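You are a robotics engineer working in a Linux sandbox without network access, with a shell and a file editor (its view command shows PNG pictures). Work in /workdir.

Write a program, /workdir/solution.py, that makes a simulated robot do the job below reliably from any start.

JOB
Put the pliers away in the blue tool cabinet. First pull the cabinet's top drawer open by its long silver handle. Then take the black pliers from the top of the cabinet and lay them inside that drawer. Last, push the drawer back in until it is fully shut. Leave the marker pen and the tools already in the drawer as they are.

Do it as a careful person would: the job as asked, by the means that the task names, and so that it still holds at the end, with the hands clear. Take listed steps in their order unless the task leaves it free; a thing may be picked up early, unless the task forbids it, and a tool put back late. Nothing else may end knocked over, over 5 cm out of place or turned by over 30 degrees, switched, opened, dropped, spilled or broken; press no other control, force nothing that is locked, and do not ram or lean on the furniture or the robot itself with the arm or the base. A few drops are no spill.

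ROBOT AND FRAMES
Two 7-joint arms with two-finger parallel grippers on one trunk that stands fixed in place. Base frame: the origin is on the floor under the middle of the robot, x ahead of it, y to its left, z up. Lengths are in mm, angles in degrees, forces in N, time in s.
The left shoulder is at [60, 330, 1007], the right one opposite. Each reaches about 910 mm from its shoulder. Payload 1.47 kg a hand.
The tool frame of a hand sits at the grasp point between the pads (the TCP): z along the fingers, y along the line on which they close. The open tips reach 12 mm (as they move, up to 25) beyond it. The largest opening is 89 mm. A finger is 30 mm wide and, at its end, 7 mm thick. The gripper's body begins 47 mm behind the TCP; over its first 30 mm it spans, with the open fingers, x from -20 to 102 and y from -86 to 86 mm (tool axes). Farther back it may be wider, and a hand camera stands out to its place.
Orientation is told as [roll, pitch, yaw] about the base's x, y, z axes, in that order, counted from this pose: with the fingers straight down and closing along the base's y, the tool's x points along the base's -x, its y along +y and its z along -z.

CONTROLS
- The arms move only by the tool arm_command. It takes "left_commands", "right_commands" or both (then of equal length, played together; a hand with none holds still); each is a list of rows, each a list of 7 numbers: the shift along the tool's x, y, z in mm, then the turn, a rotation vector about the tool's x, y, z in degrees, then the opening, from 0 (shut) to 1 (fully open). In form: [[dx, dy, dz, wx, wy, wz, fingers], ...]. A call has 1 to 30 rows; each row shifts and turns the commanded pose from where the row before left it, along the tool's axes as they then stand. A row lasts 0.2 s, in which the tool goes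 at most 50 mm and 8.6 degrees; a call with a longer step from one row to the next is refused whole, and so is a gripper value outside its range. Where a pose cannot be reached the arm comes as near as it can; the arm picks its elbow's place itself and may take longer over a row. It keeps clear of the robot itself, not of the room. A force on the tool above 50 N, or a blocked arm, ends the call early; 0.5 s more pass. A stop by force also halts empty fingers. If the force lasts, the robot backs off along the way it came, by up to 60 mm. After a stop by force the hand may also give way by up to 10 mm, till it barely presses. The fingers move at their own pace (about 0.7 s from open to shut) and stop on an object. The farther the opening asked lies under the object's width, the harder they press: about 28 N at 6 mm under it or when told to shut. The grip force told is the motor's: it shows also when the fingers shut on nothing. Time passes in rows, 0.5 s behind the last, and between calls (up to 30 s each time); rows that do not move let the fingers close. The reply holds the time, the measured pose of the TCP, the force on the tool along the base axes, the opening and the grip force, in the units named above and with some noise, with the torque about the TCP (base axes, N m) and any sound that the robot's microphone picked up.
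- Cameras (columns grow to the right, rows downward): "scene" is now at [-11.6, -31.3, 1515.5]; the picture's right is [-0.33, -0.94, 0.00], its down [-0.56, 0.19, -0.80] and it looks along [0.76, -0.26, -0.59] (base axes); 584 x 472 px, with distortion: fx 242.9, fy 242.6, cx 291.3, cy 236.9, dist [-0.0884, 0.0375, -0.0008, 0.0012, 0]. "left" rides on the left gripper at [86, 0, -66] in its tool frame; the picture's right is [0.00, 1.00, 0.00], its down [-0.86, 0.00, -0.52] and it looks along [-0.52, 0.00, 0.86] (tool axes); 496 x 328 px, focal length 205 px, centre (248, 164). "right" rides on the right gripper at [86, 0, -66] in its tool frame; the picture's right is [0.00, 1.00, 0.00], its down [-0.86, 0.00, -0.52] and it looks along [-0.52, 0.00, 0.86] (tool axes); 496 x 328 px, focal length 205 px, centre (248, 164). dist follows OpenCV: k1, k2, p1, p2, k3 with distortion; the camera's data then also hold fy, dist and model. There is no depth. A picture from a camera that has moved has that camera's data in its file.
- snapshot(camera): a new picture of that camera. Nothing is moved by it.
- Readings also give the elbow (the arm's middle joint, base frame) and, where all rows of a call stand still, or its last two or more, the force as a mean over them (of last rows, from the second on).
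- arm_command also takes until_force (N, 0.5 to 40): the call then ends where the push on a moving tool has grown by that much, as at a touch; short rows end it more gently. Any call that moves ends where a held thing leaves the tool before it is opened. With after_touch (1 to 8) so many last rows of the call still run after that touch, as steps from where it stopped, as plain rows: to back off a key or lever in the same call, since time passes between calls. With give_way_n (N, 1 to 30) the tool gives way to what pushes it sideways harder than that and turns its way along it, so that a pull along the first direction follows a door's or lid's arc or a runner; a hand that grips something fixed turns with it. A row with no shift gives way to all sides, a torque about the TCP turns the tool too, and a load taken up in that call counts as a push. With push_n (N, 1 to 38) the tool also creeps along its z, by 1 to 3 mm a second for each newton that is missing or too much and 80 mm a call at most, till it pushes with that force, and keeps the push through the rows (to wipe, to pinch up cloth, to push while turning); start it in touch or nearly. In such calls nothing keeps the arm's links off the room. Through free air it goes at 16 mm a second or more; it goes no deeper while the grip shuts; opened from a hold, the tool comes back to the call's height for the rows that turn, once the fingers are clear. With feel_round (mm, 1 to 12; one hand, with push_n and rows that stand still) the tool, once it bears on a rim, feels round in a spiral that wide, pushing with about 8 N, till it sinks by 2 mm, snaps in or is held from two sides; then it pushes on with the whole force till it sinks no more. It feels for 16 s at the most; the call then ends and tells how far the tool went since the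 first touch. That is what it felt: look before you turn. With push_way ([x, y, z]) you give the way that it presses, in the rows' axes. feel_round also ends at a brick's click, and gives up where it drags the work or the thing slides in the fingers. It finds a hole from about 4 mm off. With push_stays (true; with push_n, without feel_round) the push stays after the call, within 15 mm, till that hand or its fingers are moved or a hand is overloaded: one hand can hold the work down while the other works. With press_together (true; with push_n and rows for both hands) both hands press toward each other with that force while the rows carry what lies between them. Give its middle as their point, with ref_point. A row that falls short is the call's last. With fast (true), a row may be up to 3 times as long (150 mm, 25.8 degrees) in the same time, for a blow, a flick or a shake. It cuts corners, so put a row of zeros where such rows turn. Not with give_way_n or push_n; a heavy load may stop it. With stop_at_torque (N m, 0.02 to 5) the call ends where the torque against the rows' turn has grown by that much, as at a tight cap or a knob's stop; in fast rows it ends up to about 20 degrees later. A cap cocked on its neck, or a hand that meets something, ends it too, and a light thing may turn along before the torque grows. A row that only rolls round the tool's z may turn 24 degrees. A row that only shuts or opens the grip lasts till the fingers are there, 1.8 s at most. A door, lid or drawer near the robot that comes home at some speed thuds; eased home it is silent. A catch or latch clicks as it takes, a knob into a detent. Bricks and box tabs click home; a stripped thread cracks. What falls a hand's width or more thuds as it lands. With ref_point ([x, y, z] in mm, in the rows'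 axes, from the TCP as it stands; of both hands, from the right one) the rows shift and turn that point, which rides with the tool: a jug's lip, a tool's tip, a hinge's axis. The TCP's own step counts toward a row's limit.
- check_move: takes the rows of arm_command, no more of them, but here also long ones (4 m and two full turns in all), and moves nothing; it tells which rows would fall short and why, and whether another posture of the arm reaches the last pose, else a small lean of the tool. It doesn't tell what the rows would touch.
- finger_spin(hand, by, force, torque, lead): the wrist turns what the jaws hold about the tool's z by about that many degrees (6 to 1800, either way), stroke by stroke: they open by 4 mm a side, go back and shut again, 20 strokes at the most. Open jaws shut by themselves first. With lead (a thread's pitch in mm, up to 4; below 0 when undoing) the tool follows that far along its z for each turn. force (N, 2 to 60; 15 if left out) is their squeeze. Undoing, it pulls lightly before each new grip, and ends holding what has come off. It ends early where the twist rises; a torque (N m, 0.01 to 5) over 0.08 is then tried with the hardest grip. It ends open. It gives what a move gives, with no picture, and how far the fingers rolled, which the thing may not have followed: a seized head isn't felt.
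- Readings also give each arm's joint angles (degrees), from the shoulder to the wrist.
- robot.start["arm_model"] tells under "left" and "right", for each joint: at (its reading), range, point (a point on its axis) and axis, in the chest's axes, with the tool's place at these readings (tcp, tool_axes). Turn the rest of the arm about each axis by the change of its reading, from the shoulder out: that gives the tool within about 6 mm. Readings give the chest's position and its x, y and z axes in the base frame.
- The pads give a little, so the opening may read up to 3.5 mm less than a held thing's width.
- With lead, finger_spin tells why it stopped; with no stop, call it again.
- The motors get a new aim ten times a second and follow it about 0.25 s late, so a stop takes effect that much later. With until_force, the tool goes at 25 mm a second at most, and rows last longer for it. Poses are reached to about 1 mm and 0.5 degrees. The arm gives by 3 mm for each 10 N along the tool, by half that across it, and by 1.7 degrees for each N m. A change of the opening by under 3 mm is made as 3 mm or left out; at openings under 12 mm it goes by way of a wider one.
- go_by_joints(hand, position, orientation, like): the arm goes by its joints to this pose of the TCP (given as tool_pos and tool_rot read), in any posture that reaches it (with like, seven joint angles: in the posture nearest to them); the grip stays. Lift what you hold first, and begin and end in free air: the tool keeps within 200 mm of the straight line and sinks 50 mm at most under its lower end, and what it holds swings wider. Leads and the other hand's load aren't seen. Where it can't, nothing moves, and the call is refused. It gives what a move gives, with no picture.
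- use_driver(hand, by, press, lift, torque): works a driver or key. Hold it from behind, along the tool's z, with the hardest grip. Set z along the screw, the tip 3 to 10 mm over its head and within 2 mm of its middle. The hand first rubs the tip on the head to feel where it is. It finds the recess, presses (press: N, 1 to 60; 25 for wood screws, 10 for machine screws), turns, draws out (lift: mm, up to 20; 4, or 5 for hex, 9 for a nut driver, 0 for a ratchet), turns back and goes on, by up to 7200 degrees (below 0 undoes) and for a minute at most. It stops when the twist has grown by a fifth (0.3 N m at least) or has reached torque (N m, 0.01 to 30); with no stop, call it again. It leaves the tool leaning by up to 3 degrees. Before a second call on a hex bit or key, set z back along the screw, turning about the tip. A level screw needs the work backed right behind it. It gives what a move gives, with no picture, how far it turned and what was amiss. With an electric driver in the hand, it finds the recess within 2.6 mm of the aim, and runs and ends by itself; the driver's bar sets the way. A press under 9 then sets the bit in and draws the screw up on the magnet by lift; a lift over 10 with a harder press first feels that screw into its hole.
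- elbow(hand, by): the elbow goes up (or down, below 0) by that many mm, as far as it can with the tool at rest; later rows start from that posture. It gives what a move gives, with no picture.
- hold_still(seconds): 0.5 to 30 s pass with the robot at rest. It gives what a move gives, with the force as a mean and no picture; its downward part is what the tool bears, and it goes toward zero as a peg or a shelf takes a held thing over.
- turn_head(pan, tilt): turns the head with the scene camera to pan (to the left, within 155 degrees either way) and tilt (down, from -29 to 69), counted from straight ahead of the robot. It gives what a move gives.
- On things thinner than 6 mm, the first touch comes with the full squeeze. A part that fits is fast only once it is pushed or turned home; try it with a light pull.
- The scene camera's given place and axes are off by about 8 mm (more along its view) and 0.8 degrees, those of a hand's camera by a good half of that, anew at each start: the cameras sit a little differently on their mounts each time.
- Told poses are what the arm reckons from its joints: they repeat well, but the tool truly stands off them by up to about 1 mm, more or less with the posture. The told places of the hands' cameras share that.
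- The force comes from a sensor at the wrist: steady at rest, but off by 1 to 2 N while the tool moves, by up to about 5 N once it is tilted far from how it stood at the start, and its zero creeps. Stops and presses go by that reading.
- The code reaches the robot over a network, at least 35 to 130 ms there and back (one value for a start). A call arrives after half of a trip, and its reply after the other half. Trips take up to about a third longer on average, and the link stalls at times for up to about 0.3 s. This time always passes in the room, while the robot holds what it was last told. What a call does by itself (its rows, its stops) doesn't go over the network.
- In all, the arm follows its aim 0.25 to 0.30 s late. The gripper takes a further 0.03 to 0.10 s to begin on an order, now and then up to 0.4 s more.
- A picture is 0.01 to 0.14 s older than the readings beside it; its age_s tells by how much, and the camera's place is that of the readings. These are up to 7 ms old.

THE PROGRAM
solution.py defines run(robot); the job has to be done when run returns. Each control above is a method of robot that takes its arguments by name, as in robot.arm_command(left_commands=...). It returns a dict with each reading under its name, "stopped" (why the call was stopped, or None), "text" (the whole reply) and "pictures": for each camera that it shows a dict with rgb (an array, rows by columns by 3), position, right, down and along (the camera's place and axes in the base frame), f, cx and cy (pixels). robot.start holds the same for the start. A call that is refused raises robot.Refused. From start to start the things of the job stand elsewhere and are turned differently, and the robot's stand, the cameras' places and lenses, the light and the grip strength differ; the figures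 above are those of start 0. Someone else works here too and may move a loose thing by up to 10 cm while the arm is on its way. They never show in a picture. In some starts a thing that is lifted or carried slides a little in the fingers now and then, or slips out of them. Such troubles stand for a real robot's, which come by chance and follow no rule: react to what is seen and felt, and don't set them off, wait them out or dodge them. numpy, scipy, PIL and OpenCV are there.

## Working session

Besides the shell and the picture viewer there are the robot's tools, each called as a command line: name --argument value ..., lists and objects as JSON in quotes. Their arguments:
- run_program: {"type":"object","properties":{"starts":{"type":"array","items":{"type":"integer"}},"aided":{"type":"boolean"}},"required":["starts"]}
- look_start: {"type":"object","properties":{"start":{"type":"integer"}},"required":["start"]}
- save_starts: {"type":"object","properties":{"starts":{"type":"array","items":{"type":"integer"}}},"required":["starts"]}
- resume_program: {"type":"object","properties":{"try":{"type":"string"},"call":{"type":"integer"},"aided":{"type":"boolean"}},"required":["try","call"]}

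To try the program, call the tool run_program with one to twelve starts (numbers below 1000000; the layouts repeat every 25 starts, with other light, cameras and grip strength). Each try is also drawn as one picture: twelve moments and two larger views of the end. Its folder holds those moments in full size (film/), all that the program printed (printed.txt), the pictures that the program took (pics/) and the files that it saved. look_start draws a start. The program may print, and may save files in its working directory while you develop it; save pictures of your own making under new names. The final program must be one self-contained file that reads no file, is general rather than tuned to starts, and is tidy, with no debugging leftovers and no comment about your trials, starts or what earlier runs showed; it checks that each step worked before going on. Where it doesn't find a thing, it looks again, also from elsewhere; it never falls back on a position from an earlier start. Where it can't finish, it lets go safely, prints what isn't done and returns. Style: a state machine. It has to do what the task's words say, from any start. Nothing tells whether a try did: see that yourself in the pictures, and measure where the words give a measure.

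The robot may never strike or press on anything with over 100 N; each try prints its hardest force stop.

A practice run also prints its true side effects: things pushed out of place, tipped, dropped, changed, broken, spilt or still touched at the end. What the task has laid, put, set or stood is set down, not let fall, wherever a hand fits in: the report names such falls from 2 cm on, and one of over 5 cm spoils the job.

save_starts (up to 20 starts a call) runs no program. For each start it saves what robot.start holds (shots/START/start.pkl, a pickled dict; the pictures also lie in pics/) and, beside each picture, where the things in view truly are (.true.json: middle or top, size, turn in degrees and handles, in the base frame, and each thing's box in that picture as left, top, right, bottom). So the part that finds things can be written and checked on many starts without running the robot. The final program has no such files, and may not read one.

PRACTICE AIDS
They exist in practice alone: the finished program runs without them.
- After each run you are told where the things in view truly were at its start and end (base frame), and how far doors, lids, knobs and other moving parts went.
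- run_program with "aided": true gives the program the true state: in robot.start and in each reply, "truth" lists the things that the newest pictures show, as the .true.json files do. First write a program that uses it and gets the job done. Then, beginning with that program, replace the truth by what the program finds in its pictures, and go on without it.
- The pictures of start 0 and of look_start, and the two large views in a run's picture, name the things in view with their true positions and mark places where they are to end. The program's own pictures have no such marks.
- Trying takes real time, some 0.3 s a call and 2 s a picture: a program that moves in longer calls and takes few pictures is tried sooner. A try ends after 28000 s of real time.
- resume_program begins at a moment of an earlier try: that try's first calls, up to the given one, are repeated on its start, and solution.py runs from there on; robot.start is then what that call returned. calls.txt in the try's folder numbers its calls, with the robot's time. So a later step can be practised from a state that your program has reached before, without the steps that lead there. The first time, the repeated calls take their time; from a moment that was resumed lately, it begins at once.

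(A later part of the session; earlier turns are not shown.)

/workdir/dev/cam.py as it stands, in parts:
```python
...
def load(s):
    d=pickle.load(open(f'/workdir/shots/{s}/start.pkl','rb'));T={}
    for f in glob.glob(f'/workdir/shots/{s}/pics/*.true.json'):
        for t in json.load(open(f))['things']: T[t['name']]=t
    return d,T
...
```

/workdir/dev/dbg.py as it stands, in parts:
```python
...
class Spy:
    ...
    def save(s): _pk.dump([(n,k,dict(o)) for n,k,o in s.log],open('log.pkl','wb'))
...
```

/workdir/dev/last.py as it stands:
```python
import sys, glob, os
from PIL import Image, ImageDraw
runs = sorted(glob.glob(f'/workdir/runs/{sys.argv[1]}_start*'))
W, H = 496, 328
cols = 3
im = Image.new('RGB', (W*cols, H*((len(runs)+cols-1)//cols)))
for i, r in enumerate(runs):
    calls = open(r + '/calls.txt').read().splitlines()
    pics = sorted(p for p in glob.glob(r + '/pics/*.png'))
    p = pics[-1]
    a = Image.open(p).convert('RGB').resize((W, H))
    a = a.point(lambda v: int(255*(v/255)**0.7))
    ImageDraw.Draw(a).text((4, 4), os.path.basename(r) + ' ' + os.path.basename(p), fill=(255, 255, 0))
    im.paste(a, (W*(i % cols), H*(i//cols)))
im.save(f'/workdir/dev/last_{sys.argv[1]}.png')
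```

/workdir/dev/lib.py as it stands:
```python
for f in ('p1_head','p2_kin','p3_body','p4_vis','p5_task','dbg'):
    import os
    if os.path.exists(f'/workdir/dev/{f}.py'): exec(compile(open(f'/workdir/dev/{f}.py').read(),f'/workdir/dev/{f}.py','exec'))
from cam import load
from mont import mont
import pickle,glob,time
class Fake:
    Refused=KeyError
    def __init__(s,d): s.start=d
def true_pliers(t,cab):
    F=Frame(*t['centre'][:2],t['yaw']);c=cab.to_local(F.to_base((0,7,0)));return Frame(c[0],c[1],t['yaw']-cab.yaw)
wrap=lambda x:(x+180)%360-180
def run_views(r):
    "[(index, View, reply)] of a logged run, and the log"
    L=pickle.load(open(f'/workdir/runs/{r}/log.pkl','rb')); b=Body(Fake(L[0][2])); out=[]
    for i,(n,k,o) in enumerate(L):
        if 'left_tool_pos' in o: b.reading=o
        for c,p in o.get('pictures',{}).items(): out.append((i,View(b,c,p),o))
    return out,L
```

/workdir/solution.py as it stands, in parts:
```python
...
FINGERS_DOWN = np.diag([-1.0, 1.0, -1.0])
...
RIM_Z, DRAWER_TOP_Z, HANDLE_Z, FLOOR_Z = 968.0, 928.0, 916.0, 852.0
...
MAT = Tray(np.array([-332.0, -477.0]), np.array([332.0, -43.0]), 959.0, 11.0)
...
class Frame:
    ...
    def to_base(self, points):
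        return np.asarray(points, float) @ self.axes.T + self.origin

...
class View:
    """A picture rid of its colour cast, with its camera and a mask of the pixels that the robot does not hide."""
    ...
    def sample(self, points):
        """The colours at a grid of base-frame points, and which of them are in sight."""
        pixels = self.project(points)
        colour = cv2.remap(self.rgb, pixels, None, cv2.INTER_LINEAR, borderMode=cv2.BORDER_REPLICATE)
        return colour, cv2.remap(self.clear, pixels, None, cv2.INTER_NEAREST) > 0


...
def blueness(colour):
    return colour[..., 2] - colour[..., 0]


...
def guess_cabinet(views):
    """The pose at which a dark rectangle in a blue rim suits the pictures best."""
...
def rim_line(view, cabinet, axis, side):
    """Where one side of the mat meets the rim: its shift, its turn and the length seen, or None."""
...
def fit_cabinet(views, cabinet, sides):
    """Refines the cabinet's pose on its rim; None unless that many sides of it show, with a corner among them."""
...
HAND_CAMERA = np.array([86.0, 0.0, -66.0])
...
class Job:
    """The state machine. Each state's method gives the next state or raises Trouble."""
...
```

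View /workdir/dev/slips020.png

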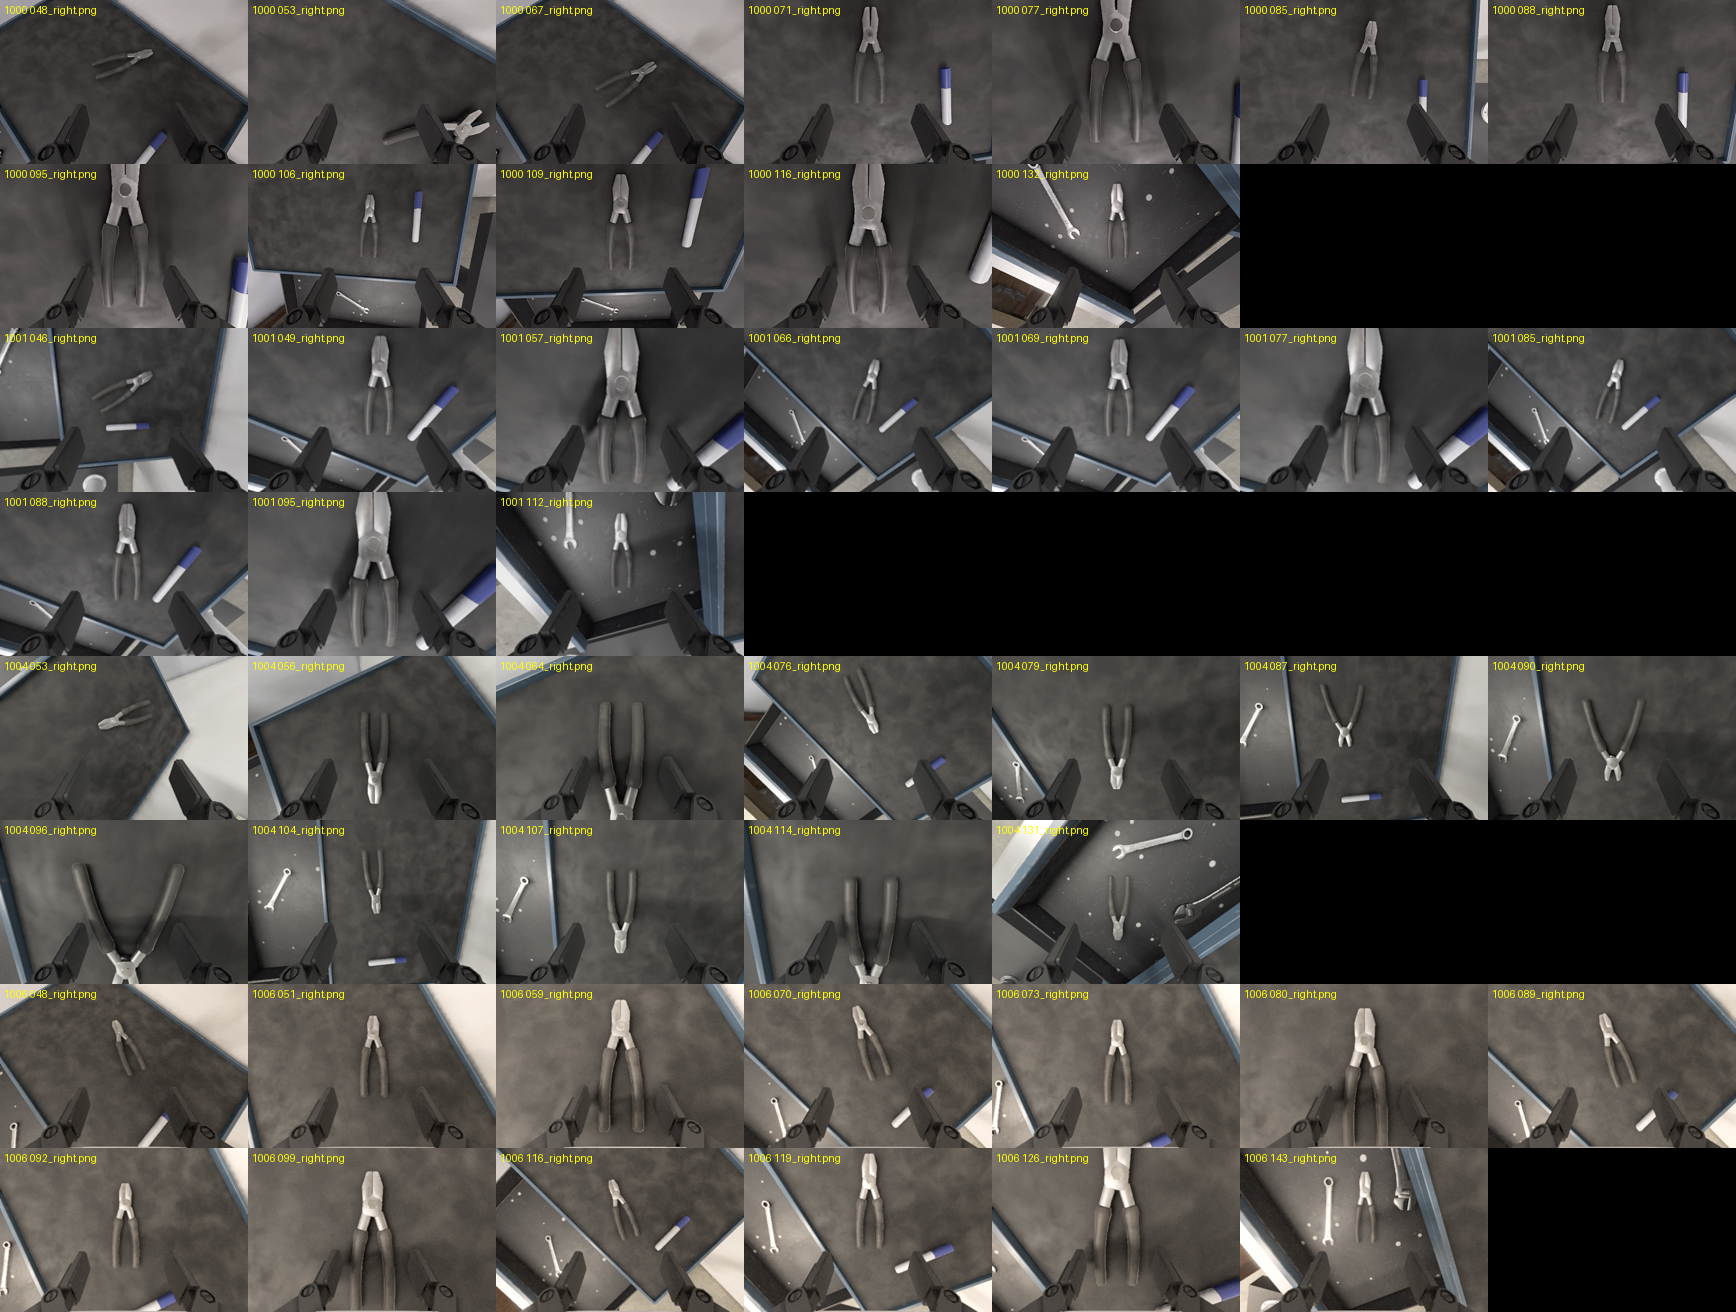

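View /workdir/dev/s1017.png

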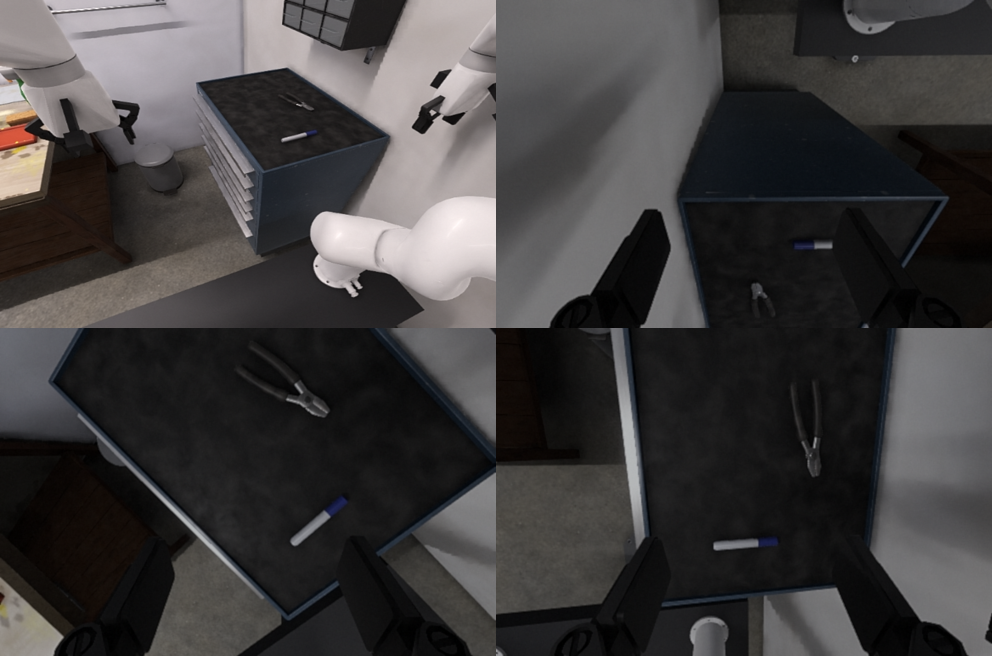

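save_starts --starts '[1017]'

```text
shots/1017: start.pkl, pics/000_scene.true.json, pics/000_right.true.json, pics/000_left.true.json
```

```bash
cd /workdir && cat dev/t15.py; cat runs/021_start1017/pics/008_right.json; ls shots | wc -l
```

```text
from mc import *
for s in map(int,sys.argv[1:]):
    J,pl=make(s); J.pliers=Pliers(*pl.origin[:2],pl.yaw); out=[]
    for n in range(4):
        P=J.pick_plans()
        if not P or (P[0].cost>11 and n==0):
            J.pliers=J.nudge_plans()[0].stroke.detail.after; out.append('nudge'); continue
        p=P[0]; g=p.stroke.detail; out.append((round(float(p.cost),1),p.hand[0],round(g.place[0]),round(np.degrees(np.arccos(-g.rot[2,2])))))
        if is_firm(g): break
        t=time.time(); R=J.planner(p.hand,True).rank(regrip_strokes(J.cabinet,J.pliers,MAT.z+LIFT,g,J.top),begin=p.path[-1])
        if not R: out.append('NO REGRIP'); break
        J.pliers=R[0].stroke.detail; out.append(('->',round(float(R[0].cost),1),J.pliers.origin[:2].round().tolist(),round(J.pliers.yaw),'%.0fs'%(time.time()-t)))
    print(s,pl.origin[:2].round(),round(pl.yaw),*out,flush=True)
{"position": [621.1, -461.6, 1346.4], "right": [-0.6977, -0.7025, -0.1403], "down": [-0.7153, 0.6726, 0.1899], "along": [-0.0391, 0.2328, -0.9717], "f": 204.7, "cx": 248.0, "cy": 164.0, "age_s": 0.122}81
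```

```bash
cd /workdir/dev && cat mc.py | head -50; cat > t16.py <<'EOF'
import sys, pickle, json
sys.path.insert(0,'/workdir')
from solution import *
from PIL import Image
class R: pass
r=R(); r.start=pickle.load(open('/workdir/shots/1017/start.pkl','rb'))
J=Job(r)
g=guess_cabinet(J.views); print('guess',g.origin,g.yaw)
c=fit_cabinet(J.views,g,3); print('fit',c.origin,c.yaw)
def mk(name):
    pic=json.load(open(f'/workdir/runs/021_start1017/pics/{name}.json')); pic['rgb']=np.array(Image.open(f'/workdir/runs/021_start1017/pics/{name}.png').convert('RGB'))
    A=np.array([pic['right'],pic['down'],pic['along']]); T=np.array([[0,1,0],[-0.857,0,-0.515],[-0.515,0,0.857]])
    rot=A.T@T; pos=np.array(pic['position'])-rot@HAND_CAMERA
    rd=dict(r.start); rd['right_tool_pos']=pos; rd['right_tool_rot']=Rot.from_matrix(rot@FINGERS_DOWN).as_euler('xyz',degrees=True)
    J.body.reading=rd
    return View(J.body,'right',pic)
for n in ('008_right','011_right'):
    v=mk(n)
    c2=fit_cabinet(J.views+[v],c,3); print(n,'all',c2 and (c2.origin,c2.yaw))
    for axis,side in product((0,1),(-1,1)): print(axis,side,rim_line(v,c2,axis,side))
    c3=fit_cabinet([v],c2,2); print('alone',c3 and (c3.origin,c3.yaw))
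    for axis,side in product((0,1),(-1,1)):
        across = np.arange(-30.0, 31.0)
        along = np.arange(MAT.low[1 - axis] + 25, MAT.high[1 - axis] - 25, 2.0)
        along = along[:len(along) // 10 * 10]
        points = np.full((len(along), len(across), 3), RIM_Z)
        points[..., axis] = (MAT.high if side > 0 else MAT.low)[axis] + side * across
        points[..., 1 - axis] = along[:, None]
        colour, seen = v.sample(c2.to_base(points))
        colour, seen = colour.reshape(-1, 10, len(across), 3).mean(1), seen.reshape(len(along) // 10, -1).all(1)
        rise = ndimage.gaussian_filter1d(blueness(colour), 2.0, axis=1, order=1)
        print(axis,side,seen.sum(),len(seen),np.round(rise.max(1)[seen],1),across[rise.argmax(1)][seen])
EOF
python3 t16.py
```

```text
from lib import *
import sys
def floor_map(s,out):
    # things in the drawer from a logged run of this layout
    F=Surface(drawer_floor(out),(CABINET,*drawer_walls(out)),False)
    for d in sorted(glob.glob('/workdir/runs/0*'),reverse=True):
        if int(d.split('start')[1])%25!=s or not os.path.exists(d+'/out.txt'): continue
        import re
        m=re.search(r'(\d+) snap \w+\n# measure_drawer \S+ (\d+)',open(d+'/out.txt').read())
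        if not m: continue
        vs,L=run_views(d[14:])
        if 'truth' not in L[0][2]: continue
        cab=true_frame([t for n,k,o in L for t in o.get('truth',[])]); out=float(m.group(2))
        F=Surface(drawer_floor(out),(CABINET,*drawer_walls(out)),False)
        TopView([v for j,v,o in vs if j==int(m.group(1))][0],cab,F).note_things(); return F,out
    F.note(True,False); return F,out
def make(s):
    d,T=load(s); d=dict(d); J=Job(Fake(d)); J.cabinet=true_frame(T.values()); pl=true_pliers(T['pliers'],J.cabinet)
    J.choose_rests()
    for h in HANDS: d[h+'_joint angles']=J.rests[h]
    J.floor,J.out=floor_map(s,310)
    g=J.top.grid; J.top.note((abs(g[...,0]+219)<10)&(abs(g[...,1]+222)<70),True)
    return J,pl
def solve(J):
    log=[]
    for n in range(5):
        P=J.pick_plans()
        if P and P[0].cost>9 and n<2:
            N=J.nudge_plans()
            if N:
                d=N[0].stroke.detail; J.pliers=d.after; log.append((round(float(P[0].cost)),'hook' if d.hooked else 'push',round(float(N[0].cost),1))); continue
        if P:
            g=P[0].stroke.detail
            log.append(('pick',round(float(P[0].cost),1),P[0].hand[0],round(g.place[0]),round(np.degrees(np.arccos(-g.rot[2,2]))),round(g.width))); break
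        N=J.nudge_plans()
        if not N: log.append('STUCK'); break
        after=N[0].stroke.detail.after; J.pliers=after; log.append(('hook' if N[0].stroke.detail.hooked else 'push',round(float(N[0].cost),1),after.origin[:2].round().tolist(),round(after.yaw)))
    return log
if __name__=='__main__':
  for s in map(int,sys.argv[2:]):
    rng=np.random.default_rng(s); J,pl=make(s)
    for k in range(int(sys.argv[1])):
        while True:
            p=Pliers(*(pl.origin+(k>0)*turn(UP,rng.uniform(0,360))[:,0]*rng.uniform(40,100))[:2],pl.yaw+(k>0)*rng.uniform(-55,55))
            if k==0 or J.top.gap(p.outline())>3: break
        J.pliers=p; t=time.time()
        print(s,k,round(min(np.linalg.norm((J.cabinet.to_base(p.origin)-a.point[0])[:2]) for a in J.body.arms.values())),p.origin[:2].round(),round(wrap(p.yaw)),solve(J),'%.0fs'%(time.time()-t),flush=True)
guess [ 696. -204.    0.] 0
fit [ 697.77485809 -204.40947344    0.        ] 0.23176594924686783
008_right all (array([ 697.81728439, -204.74109826,    0.        ]), np.float64(0.2680681421672675))
0 -1 None
0 1 None
1 -1 (np.float64(-3.8272727272727276), np.float64(0.3646095059923417), np.float64(219.08902300206643))
1 1 (np.float64(0.7333333333333334), np.float64(0.040788986527667055), np.float64(599.666574022598))
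alone None
0 -1 9 19 [1.3 1.4 1.4 1.5 1.5 1.7 1.6 1.7 1.6] [-3. -2. -3. -3. -3.  3.  3.  3. -1.]
0 1 3 19 [1.5 1.6 1.5] [-10. -10. -11.]
1 -1 11 30 [2.3 2.3 2.2 2.2 2.1 2.1 2.1 2.2 2.2 2.2 2.3] [6. 5. 5. 5. 5. 5. 5. 5. 5. 4. 4.]
1 1 30 30 [2.2 2.2 2.2 2.  2.1 2.  1.8 1.7 1.5 1.1 0.9 0.9 1.  1.2 1.5 1.7 1.8 1.9
 2.  2.  2.1 2.  2.  2.  2.1 2.1 2.  2.  2.  2. ] [1. 1. 1. 1. 1. 1. 1. 0. 0. 0. 0. 0. 0. 0. 0. 1. 1. 1. 1. 1. 1. 1. 1. 1.
 1. 1. 1. 1. 1. 1.]
011_right all (array([ 698.25217967, -205.17817659,    0.        ]), np.float64(0.26657307394914886))
0 -1 (np.float64(1.1666666666666667), np.float64(1.1936620731892151), np.float64(240.0))
0 1 None
1 -1 (np.float64(-3.167892156862745), np.float64(0.28788320588681093), np.float64(339.41125496954277))
1 1 (np.float64(1.2857142857142856), np.float64(0.22666462224955644), np.float64(279.2848008753788))
alone (array([ 699.53593516, -205.9512136 ,    0.        ]), np.float64(0.42100357225668295))
0 -1 13 19 [1.2 1.3 1.4 1.3 1.3 1.2 1.3 1.3 1.5 1.5 1.4 1.3 1.3] [-3. -2.  1.  0. -2. -2. -4.  2. -1.  2.  2.  3. -3.]
0 1 0 19 [] []
1 -1 17 30 [1.4 1.3 1.3 1.4 1.6 1.8 1.7 1.8 1.7 1.8 1.9 1.9 1.8 1.9 1.8 1.9 2. ] [4. 4. 4. 4. 3. 3. 3. 3. 3. 3. 3. 3. 3. 3. 3. 2. 2.]
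1 1 14 30 [2.2 2.1 2.  1.8 1.6 1.7 1.8 1.9 2.3 2.4 2.6 2.8 2.6 2.6] [1. 1. 1. 1. 1. 1. 1. 1. 2. 1. 1. 2. 2. 2.]
```

run_program --starts '[1024,1029,1030,1031,1033,1037,1039,1042,1050,1054,1055,1056]' --aided false

```text
start 1024: the program ran to its end; ended at 174 s after 79 calls; force stops 0; side effects: none; picture: runs/023_start1024/film.png
truly, at the start (base frame, mm): top tool cabinet drawer middle [700.0, -267.0, 872.0], slid to 0.0 (shut 0.0, open 375.0); pliers middle [734.0, -377.0, 968.0], turned -82.0 degrees; marker middle [481.0, -313.0, 968.0], turned 0.0 degrees; marker cap middle [481.0, -365.0, 968.0], turned 0.0 degrees; bottom right fittings cabinet drawer middle [594.0, -514.0, 1282.0], slid to 0.0 (shut 0.0, open 125.0); top right fittings cabinet drawer middle [594.0, -514.0, 1363.0], slid to 0.0 (shut 0.0, open 125.0)
truly, at the end (base frame, mm): top tool cabinet drawer middle [700.0, -267.0, 872.0], slid to -0.0 (shut 0.0, open 375.0); bottom right fittings cabinet drawer middle [594.0, -514.0, 1282.0], slid to 0.0 (shut 0.0, open 125.0); marker cap middle [481.0, -365.0, 968.0], turned 0.0 degrees; top right fittings cabinet drawer middle [594.0, -514.0, 1363.0], slid to 0.0 (shut 0.0, open 125.0); marker middle [481.0, -313.0, 968.0], turned 0.0 degrees
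truly, parts that move: top tool cabinet drawer slides from 0 (shut) to 375 (open) mm: 0 at the start, 0 to 311.2 on the way, -0 at the end; bottom right fittings cabinet drawer slides from 0 (shut) to 125 (open) mm: 0 at the start, 0 to 0 on the way, 0 at the end; top right fittings cabinet drawer slides from 0 (shut) to 125 (open) mm: 0 at the start, 0 to 0 on the way, 0 at the end; bottom middle fittings cabinet drawer slides from 0 (shut) to 125 (open) mm: 0 at the start, 0 to 0 on the way, 0 at the end; top middle fittings cabinet drawer slides from 0 (shut) to 125 (open) mm: 0 at the start, 0 to 0 on the way, 0 at the end; bottom left fittings cabinet drawer slides from 0 (shut) to 125 (open) mm: 0 at the start, 0 to 0 on the way, 0 at the end; second tool cabinet drawer slides from 0 (shut) to 375 (open) mm: 0 at the start, 0 to 0 on the way, 0 at the end; third tool cabinet drawer slides from 0 (shut) to 375 (open) mm: 0 at the start, 0 to 0 on the way, 0 at the end
The pliers are in the drawer and it is shut.

start 1029: the program ran to its end; ended at 265 s after 119 calls; force stops 0; side effects: none; picture: runs/023_start1029/film.png
truly, at the start (base frame, mm): top tool cabinet drawer middle [700.0, -317.0, 872.0], slid to 0.0 (shut 0.0, open 375.0); pliers middle [870.0, -380.0, 968.0], turned 152.0 degrees; marker middle [481.0, -363.0, 968.0], turned 0.0 degrees; marker cap middle [481.0, -415.0, 968.0], turned 0.0 degrees; bottom right fittings cabinet drawer middle [594.0, -564.0, 1282.0], slid to 0.0 (shut 0.0, open 125.0)
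truly, at the end (base frame, mm): top tool cabinet drawer middle [700.0, -317.0, 872.0], slid to -0.0 (shut 0.0, open 375.0); marker cap middle [481.0, -415.0, 968.0], turned 0.0 degrees; bottom right fittings cabinet drawer middle [594.0, -564.0, 1282.0], slid to 0.0 (shut 0.0, open 125.0); marker middle [481.0, -363.0, 968.0], turned 0.0 degrees; top right fittings cabinet drawer middle [594.0, -564.0, 1363.0], slid to 0.0 (shut 0.0, open 125.0)
truly, parts that move: top tool cabinet drawer slides from 0 (shut) to 375 (open) mm: 0 at the start, 0 to 311.1 on the way, -0 at the end; bottom right fittings cabinet drawer slides from 0 (shut) to 125 (open) mm: 0 at the start, 0 to 0 on the way, 0 at the end; second tool cabinet drawer slides from 0 (shut) to 375 (open) mm: 0 at the start, 0 to 0 on the way, 0 at the end; third tool cabinet drawer slides from 0 (shut) to 375 (open) mm: 0 at the start, 0 to 0 on the way, 0 at the end; fourth tool cabinet drawer slides from 0 (shut) to 375 (open) mm: 0 at the start, 0 to 0 on the way, 0 at the end; top right fittings cabinet drawer slides from 0 (shut) to 125 (open) mm: 0 at the start, 0 to 0 on the way, 0 at the end
Trying to lay the pliers in the drawer: they slipped out on the way.
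The pliers are in the drawer and it is shut.

start 1030: the program ran to its end; ended at 386 s after 148 calls; force stops 0; side effects: none; picture: runs/023_start1030/film.png
truly, at the start (base frame, mm): top tool cabinet drawer middle [755.0, 236.0, 872.0], slid to 0.0 (shut 0.0, open 375.0); pliers middle [887.0, 414.0, 968.0], turned -44.0 degrees
truly, at the end (base frame, mm): top tool cabinet drawer middle [755.0, 236.0, 872.0], slid to -0.0 (shut 0.0, open 375.0); pliers middle [729.0, 108.0, 860.0], turned 31.0 degrees
truly, parts that move: top tool cabinet drawer slides from 0 (shut) to 375 (open) mm: 0 at the start, 0 to 309 on the way, -0 at the end; bottom right fittings cabinet drawer slides from 0 (shut) to 125 (open) mm: 0 at the start, 0 to 0 on the way, 0 at the end; bottom middle fittings cabinet drawer slides from 0 (shut) to 125 (open) mm: 0 at the start, 0 to 0 on the way, 0 at the end; top right fittings cabinet drawer slides from 0 (shut) to 125 (open) mm: 0 at the start, 0 to 0 on the way, 0 at the end; top middle fittings cabinet drawer slides from 0 (shut) to 125 (open) mm: 0 at the start, 0 to 0 on the way, 0 at the end; bottom left fittings cabinet drawer slides from 0 (shut) to 125 (open) mm: 0 at the start, 0 to 0 on the way, 0 at the end; top left fittings cabinet drawer slides from 0 (shut) to 125 (open) mm: 0 at the start, 0 to 0 on the way, 0 at the end; second tool cabinet drawer slides from 0 (shut) to 375 (open) mm: 0 at the start, 0 to 0 on the way, 0 at the end
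Trying to set the pliers down for a firmer grip: they slipped out on the way.
Trying to take the pliers: they slipped out as they were lifted.
The pliers are in the drawer and it is shut.

start 1031: the program ran to its end; ended at 232 s after 109 calls; force stops 0; side effects: none; picture: runs/023_start1031/film.png
truly, at the start (base frame, mm): top tool cabinet drawer middle [825.0, -47.0, 872.0], slid to 0.0 (shut 0.0, open 375.0); pliers middle [917.0, -173.0, 968.0], turned 23.0 degrees; marker middle [703.0, -235.0, 968.0], turned 45.0 degrees
truly, at the end (base frame, mm): top tool cabinet drawer middle [825.0, -47.0, 872.0], slid to -0.0 (shut 0.0, open 375.0); hard plastic tile mould middle [399.0, 753.0, 911.0], turned -41.0 degrees
truly, parts that move: top tool cabinet drawer slides from 0 (shut) to 375 (open) mm: 0 at the start, 0 to 310.8 on the way, -0 at the end; bottom right fittings cabinet drawer slides from 0 (shut) to 125 (open) mm: 0 at the start, 0 to 0 on the way, 0 at the end; top right fittings cabinet drawer slides from 0 (shut) to 125 (open) mm: 0 at the start, 0 to 0 on the way, 0 at the end; bottom middle fittings cabinet drawer slides from 0 (shut) to 125 (open) mm: 0 at the start, 0 to 0 on the way, 0 at the end; top middle fittings cabinet drawer slides from 0 (shut) to 125 (open) mm: 0 at the start, 0 to 0 on the way, 0 at the end; bottom left fittings cabinet drawer slides from 0 (shut) to 125 (open) mm: 0 at the start, 0 to 0 on the way, 0 at the end; second tool cabinet drawer slides from 0 (shut) to 375 (open) mm: 0 at the start, 0 to 0 on the way, 0 at the end; third tool cabinet drawer slides from 0 (shut) to 375 (open) mm: 0 at the start, 0 to 0 on the way, 0 at the end
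The pliers are in the drawer and it is shut.

start 1033: the program ran to its end; ended at 284 s after 126 calls; force stops 0; side effects: none; picture: runs/023_start1033/film.png
truly, at the start (base frame, mm): top tool cabinet drawer middle [550.0, -517.0, 872.0], slid to 0.0 (shut 0.0, open 375.0); pliers middle [643.0, -674.0, 968.0], turned 148.0 degrees; marker middle [330.0, -563.0, 968.0], turned 0.0 degrees; marker cap middle [331.0, -615.0, 968.0], turned 0.0 degrees
truly, at the end (base frame, mm): top tool cabinet drawer middle [550.0, -517.0, 872.0], slid to -0.0 (shut 0.0, open 375.0); marker middle [330.0, -563.0, 968.0], turned 0.0 degrees; marker cap middle [331.0, -615.0, 968.0], turned 0.0 degrees; bottom right fittings cabinet drawer middle [444.0, -764.0, 1282.0], slid to 0.0 (shut 0.0, open 125.0); top right fittings cabinet drawer middle [444.0, -764.0, 1363.0], slid to 0.0 (shut 0.0, open 125.0); bottom middle fittings cabinet drawer middle [550.0, -764.0, 1282.0], slid to 0.0 (shut 0.0, open 125.0)
truly, parts that move: top tool cabinet drawer slides from 0 (shut) to 375 (open) mm: 0 at the start, 0 to 312.4 on the way, -0 at the end; bottom left fittings cabinet drawer slides from 0 (shut) to 125 (open) mm: 0 at the start, 0 to 0 on the way, 0 at the end; second tool cabinet drawer slides from 0 (shut) to 375 (open) mm: 0 at the start, 0 to 0 on the way, 0 at the end; third tool cabinet drawer slides from 0 (shut) to 375 (open) mm: 0 at the start, 0 to 0 on the way, 0 at the end; fourth tool cabinet drawer slides from 0 (shut) to 375 (open) mm: 0 at the start, 0 to 0 on the way, 0 at the end; bottom right fittings cabinet drawer slides from 0 (shut) to 125 (open) mm: 0 at the start, 0 to 0 on the way, 0 at the end; top right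 fittings cabinet drawer slides from 0 (shut) to 125 (open) mm: 0 at the start, 0 to 0 on the way, 0 at the end; bottom middle fittings cabinet drawer slides from 0 (shut) to 125 (open) mm: 0 at the start, 0 to 0 on the way, 0 at the end
Trying to take the pliers: the fingers did not get down beside them.
Trying to take the pliers: they slipped out as they were lifted.
The pliers are in the drawer and it is shut.

start 1037: the program ran to its end; ended at 178 s after 78 calls; force stops 0; side effects: none; picture: runs/023_start1037/film.png
truly, at the start (base frame, mm): top tool cabinet drawer middle [700.0, -317.0, 872.0], slid to 0.0 (shut 0.0, open 375.0); pliers middle [665.0, -311.0, 968.0], turned -49.0 degrees; marker cap middle [481.0, -415.0, 968.0], turned 0.0 degrees; bottom right fittings cabinet drawer middle [594.0, -564.0, 1282.0], slid to 0.0 (shut 0.0, open 125.0); marker middle [481.0, -363.0, 968.0], turned 0.0 degrees; top right fittings cabinet drawer middle [594.0, -564.0, 1363.0], slid to 0.0 (shut 0.0, open 125.0)
truly, at the end (base frame, mm): top tool cabinet drawer middle [700.0, -317.0, 872.0], slid to -0.0 (shut 0.0, open 375.0); marker cap middle [481.0, -415.0, 968.0], turned 0.0 degrees; marker middle [481.0, -363.0, 968.0], turned 0.0 degrees; bottom right fittings cabinet drawer middle [594.0, -564.0, 1282.0], slid to 0.0 (shut 0.0, open 125.0); top right fittings cabinet drawer middle [594.0, -564.0, 1363.0], slid to 0.0 (shut 0.0, open 125.0)
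truly, parts that move: top tool cabinet drawer slides from 0 (shut) to 375 (open) mm: 0 at the start, 0 to 312 on the way, -0 at the end; bottom right fittings cabinet drawer slides from 0 (shut) to 125 (open) mm: 0 at the start, 0 to 0 on the way, 0 at the end; top right fittings cabinet drawer slides from 0 (shut) to 125 (open) mm: 0 at the start, 0 to 0 on the way, 0 at the end; bottom middle fittings cabinet drawer slides from 0 (shut) to 125 (open) mm: 0 at the start, 0 to 0 on the way, 0 at the end; top middle fittings cabinet drawer slides from 0 (shut) to 125 (open) mm: 0 at the start, 0 to 0 on the way, 0 at the end; bottom left fittings cabinet drawer slides from 0 (shut) to 125 (open) mm: 0 at the start, 0 to 0 on the way, 0 at the end; top left fittings cabinet drawer slides from 0 (shut) to 125 (open) mm: 0 at the start, 0 to 0 on the way, 0 at the end; second tool cabinet drawer slides from 0 (shut) to 375 (open) mm: 0 at the start, 0 to 0 on the way, 0 at the end
The pliers are in the drawer and it is shut.

start 1039: the program ran to its end; ended at 240 s after 101 calls; force stops 0; side effects: none; picture: runs/023_start1039/film.png
truly, at the start (base frame, mm): top tool cabinet drawer middle [700.0, -267.0, 872.0], slid to 0.0 (shut 0.0, open 375.0); pliers middle [793.0, -413.0, 968.0], turned -32.0 degrees; marker middle [481.0, -313.0, 968.0], turned 0.0 degrees; marker cap middle [481.0, -365.0, 968.0], turned 0.0 degrees
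truly, at the end (base frame, mm): top tool cabinet drawer middle [700.0, -267.0, 872.0], slid to 0.0 (shut 0.0, open 375.0); bottom right fittings cabinet drawer middle [594.0, -514.0, 1282.0], slid to 0.0 (shut 0.0, open 125.0); marker cap middle [481.0, -365.0, 968.0], turned 0.0 degrees; top right fittings cabinet drawer middle [594.0, -514.0, 1363.0], slid to 0.0 (shut 0.0, open 125.0); marker middle [481.0, -313.0, 968.0], turned 0.0 degrees
truly, parts that move: top tool cabinet drawer slides from 0 (shut) to 375 (open) mm: 0 at the start, 0 to 310.9 on the way, 0 at the end; top right fittings cabinet drawer slides from 0 (shut) to 125 (open) mm: 0 at the start, 0 to 0 on the way, 0 at the end; top middle fittings cabinet drawer slides from 0 (shut) to 125 (open) mm: 0 at the start, 0 to 0 on the way, 0 at the end; top left fittings cabinet drawer slides from 0 (shut) to 125 (open) mm: 0 at the start, 0 to 0 on the way, 0 at the end; second tool cabinet drawer slides from 0 (shut) to 375 (open) mm: 0 at the start, 0 to 0 on the way, 0 at the end; third tool cabinet drawer slides from 0 (shut) to 375 (open) mm: 0 at the start, 0 to 0 on the way, 0 at the end; fourth tool cabinet drawer slides from 0 (shut) to 375 (open) mm: 0 at the start, 0 to 0 on the way, 0 at the end; bottom right fittings cabinet drawer slides from 0 (shut) to 125 (open) mm: 0 at the start, 0 to 0 on the way, 0 at the end
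The pliers are in the drawer and it is shut.

start 1042: the program ran to its end; ended at 298 s after 126 calls; force stops 0; side effects: none; picture: runs/023_start1042/film.png
truly, at the start (base frame, mm): top tool cabinet drawer middle [700.0, -367.0, 872.0], slid to 0.0 (shut 0.0, open 375.0); pliers middle [695.0, -535.0, 968.0], turned -170.0 degrees; marker cap middle [481.0, -465.0, 968.0], turned 0.0 degrees; marker middle [481.0, -413.0, 968.0], turned 0.0 degrees; bottom right fittings cabinet drawer middle [594.0, -614.0, 1282.0], slid to 0.0 (shut 0.0, open 125.0); top right fittings cabinet drawer middle [594.0, -614.0, 1363.0], slid to 0.0 (shut 0.0, open 125.0)
truly, at the end (base frame, mm): top tool cabinet drawer middle [700.0, -367.0, 872.0], slid to -0.0 (shut 0.0, open 375.0); marker cap middle [383.0, -438.0, 968.0], turned -15.0 degrees; marker middle [397.0, -387.0, 968.0], turned -15.0 degrees; bottom right fittings cabinet drawer middle [594.0, -614.0, 1282.0], slid to 0.0 (shut 0.0, open 125.0); top right fittings cabinet drawer middle [594.0, -614.0, 1363.0], slid to 0.0 (shut 0.0, open 125.0)
truly, parts that move: top tool cabinet drawer slides from 0 (shut) to 375 (open) mm: 0 at the start, 0 to 311 on the way, -0 at the end; bottom right fittings cabinet drawer slides from 0 (shut) to 125 (open) mm: 0 at the start, 0 to 0 on the way, 0 at the end; top right fittings cabinet drawer slides from 0 (shut) to 125 (open) mm: 0 at the start, 0 to 0 on the way, 0 at the end; bottom middle fittings cabinet drawer slides from 0 (shut) to 125 (open) mm: 0 at the start, 0 to 0 on the way, 0 at the end; top middle fittings cabinet drawer slides from 0 (shut) to 125 (open) mm: 0 at the start, 0 to 0 on the way, 0 at the end; bottom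 left fittings cabinet drawer slides from 0 (shut) to 125 (open) mm: 0 at the start, 0 to 0 on the way, 0 at the end; second tool cabinet drawer slides from 0 (shut) to 375 (open) mm: 0 at the start, 0 to 0 on the way, 0 at the end; third tool cabinet drawer slides from 0 (shut) to 375 (open) mm: 0 at the start, 0 to 0 on the way, 0 at the end
Trying to take the pliers: the fingers did not get down beside them.
The pliers are in the drawer and it is shut.

start 1050: the program ran to its end; ended at 276 s after 115 calls; force stops 0; side effects: none; picture: runs/023_start1050/film.png
truly, at the start (base frame, mm): top tool cabinet drawer middle [750.0, -367.0, 872.0], slid to 0.0 (shut 0.0, open 375.0); pliers middle [719.0, -547.0, 968.0], turned -115.0 degrees; marker middle [531.0, -413.0, 968.0], turned 0.0 degrees; marker cap middle [531.0, -465.0, 968.0], turned 0.0 degrees
truly, at the end (base frame, mm): top tool cabinet drawer middle [750.0, -367.0, 872.0], slid to -0.0 (shut 0.0, open 375.0); marker cap middle [531.0, -465.0, 968.0], turned 0.0 degrees; marker middle [531.0, -413.0, 968.0], turned 0.0 degrees
truly, parts that move: top tool cabinet drawer slides from 0 (shut) to 375 (open) mm: 0 at the start, 0 to 311.3 on the way, -0 at the end; second tool cabinet drawer slides from 0 (shut) to 375 (open) mm: 0 at the start, 0 to 0 on the way, 0 at the end; third tool cabinet drawer slides from 0 (shut) to 375 (open) mm: 0 at the start, 0 to 0 on the way, 0 at the end; fourth tool cabinet drawer slides from 0 (shut) to 375 (open) mm: 0 at the start, 0 to 0 on the way, 0 at the end
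The pliers are in the drawer and it is shut.

start 1054: the program ran to its end; ended at 226 s after 101 calls; force stops 0; side effects: none; picture: runs/023_start1054/film.png
truly, at the start (base frame, mm): top tool cabinet drawer middle [700.0, -317.0, 872.0], slid to 0.0 (shut 0.0, open 375.0); pliers middle [870.0, -380.0, 968.0], turned 152.0 degrees; marker middle [481.0, -363.0, 968.0], turned 0.0 degrees; marker cap middle [481.0, -415.0, 968.0], turned 0.0 degrees; bottom right fittings cabinet drawer middle [594.0, -564.0, 1282.0], slid to 0.0 (shut 0.0, open 125.0)
truly, at the end (base frame, mm): top tool cabinet drawer middle [700.0, -317.0, 872.0], slid to -0.0 (shut 0.0, open 375.0); marker cap middle [481.0, -415.0, 968.0], turned 0.0 degrees; bottom right fittings cabinet drawer middle [594.0, -564.0, 1282.0], slid to 0.0 (shut 0.0, open 125.0); marker middle [481.0, -363.0, 968.0], turned 0.0 degrees; top right fittings cabinet drawer middle [594.0, -564.0, 1363.0], slid to 0.0 (shut 0.0, open 125.0)
truly, parts that move: top tool cabinet drawer slides from 0 (shut) to 375 (open) mm: 0 at the start, 0 to 311.6 on the way, -0 at the end; bottom right fittings cabinet drawer slides from 0 (shut) to 125 (open) mm: 0 at the start, 0 to 0 on the way, 0 at the end; top right fittings cabinet drawer slides from 0 (shut) to 125 (open) mm: 0 at the start, 0 to 0 on the way, 0 at the end; bottom middle fittings cabinet drawer slides from 0 (shut) to 125 (open) mm: 0 at the start, 0 to 0 on the way, 0 at the end; second tool cabinet drawer slides from 0 (shut) to 375 (open) mm: 0 at the start, 0 to 0 on the way, 0 at the end; third tool cabinet drawer slides from 0 (shut) to 375 (open) mm: 0 at the start, 0 to 0 on the way, 0 at the end; fourth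 tool cabinet drawer slides from 0 (shut) to 375 (open) mm: 0 at the start, 0 to 0 on the way, 0 at the end
The pliers are in the drawer and it is shut.

start 1055: the program ran to its end; ended at 214 s after 96 calls; force stops 0; side effects: none; picture: runs/023_start1055/film.png
truly, at the start (base frame, mm): top tool cabinet drawer middle [755.0, 235.0, 872.0], slid to 0.0 (shut 0.0, open 375.0); pliers middle [887.0, 413.0, 968.0], turned -44.0 degrees
truly, at the end (base frame, mm): top tool cabinet drawer middle [755.0, 235.0, 872.0], slid to -0.0 (shut 0.0, open 375.0); pliers middle [911.0, 339.0, 860.0], turned -24.0 degrees
truly, parts that move: top tool cabinet drawer slides from 0 (shut) to 375 (open) mm: 0 at the start, 0 to 310 on the way, -0 at the end; bottom right fittings cabinet drawer slides from 0 (shut) to 125 (open) mm: 0 at the start, 0 to 0 on the way, 0 at the end; bottom middle fittings cabinet drawer slides from 0 (shut) to 125 (open) mm: 0 at the start, 0 to 0 on the way, 0 at the end; top right fittings cabinet drawer slides from 0 (shut) to 125 (open) mm: 0 at the start, 0 to 0 on the way, 0 at the end; top middle fittings cabinet drawer slides from 0 (shut) to 125 (open) mm: 0 at the start, 0 to 0 on the way, 0 at the end; bottom left fittings cabinet drawer slides from 0 (shut) to 125 (open) mm: 0 at the start, 0 to 0 on the way, 0 at the end; top left fittings cabinet drawer slides from 0 (shut) to 125 (open) mm: 0 at the start, 0 to 0 on the way, 0 at the end; second tool cabinet drawer slides from 0 (shut) to 375 (open) mm: 0 at the start, 0 to 0 on the way, 0 at the end
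The pliers are in the drawer and it is shut.

start 1056: the program ran to its end; ended at 226 s after 102 calls; force stops 0; side effects: none; picture: runs/023_start1056/film.png
truly, at the start (base frame, mm): top tool cabinet drawer middle [825.0, -47.0, 872.0], slid to 0.0 (shut 0.0, open 375.0); pliers middle [917.0, -173.0, 968.0], turned 23.0 degrees; marker middle [703.0, -235.0, 968.0], turned 45.0 degrees
truly, at the end (base frame, mm): top tool cabinet drawer middle [825.0, -47.0, 872.0], slid to -0.0 (shut 0.0, open 375.0); hard plastic tile mould middle [399.0, 753.0, 911.0], turned -41.0 degrees
truly, parts that move: top tool cabinet drawer slides from 0 (shut) to 375 (open) mm: 0 at the start, 0 to 310.5 on the way, -0 at the end; bottom left fittings cabinet drawer slides from 0 (shut) to 125 (open) mm: 0 at the start, 0 to 0 on the way, 0 at the end; top left fittings cabinet drawer slides from 0 (shut) to 125 (open) mm: 0 at the start, 0 to 0 on the way, 0 at the end; second tool cabinet drawer slides from 0 (shut) to 375 (open) mm: 0 at the start, 0 to 0 on the way, 0 at the end; third tool cabinet drawer slides from 0 (shut) to 375 (open) mm: 0 at the start, 0 to 0 on the way, 0 at the end; fourth tool cabinet drawer slides from 0 (shut) to 375 (open) mm: 0 at the start, 0 to 0 on the way, 0 at the end
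The pliers are in the drawer and it is shut.
```

```bash
cd /workdir && python3 dev/last.py 023 && python3 - <<'EOF'
import glob, os
from PIL import Image, ImageDraw
pics = sorted(glob.glob('/workdir/runs/023_start1042/pics/*.png'))[2:]
W,H=372,246; cols=4
im=Image.new('RGB',(W*cols,H*((len(pics)+cols-1)//cols)))
for i,p in enumerate(pics):
    a=Image.open(p).convert('RGB').resize((W,H)).point(lambda v:int(255*(v/255)**0.7))
    ImageDraw.Draw(a).text((4,4),os.path.basename(p),fill=(255,255,0))
    im.paste(a,(W*(i%cols),H*(i//cols)))
im.save('/workdir/dev/s1042.png')
EOF
grep -n snapshot runs/023_start1042/calls.txt; ls runs/023_start1042/film
```

```text
6:6 12.3 s snapshot
32:32 67.4 s snapshot
39:39 78.2 s snapshot
43:43 112.0 s snapshot
52:52 133.7 s snapshot
55:55 146.9 s snapshot
61:61 158.9 s snapshot
76:76 179.3 s snapshot
78:78 189.3 s snapshot
85:85 204.4 s snapshot
87:87 217.9 s snapshot
92:92 230.2 s snapshot
108:108 251.9 s snapshot
00_0s.png
01_11s.png
02_36s.png
03_48s.png
04_67s.png
05_109s.png
06_134s.png
07_156s.png
08_189s.png
09_218s.png
10_257s.png
11_298s.png
```

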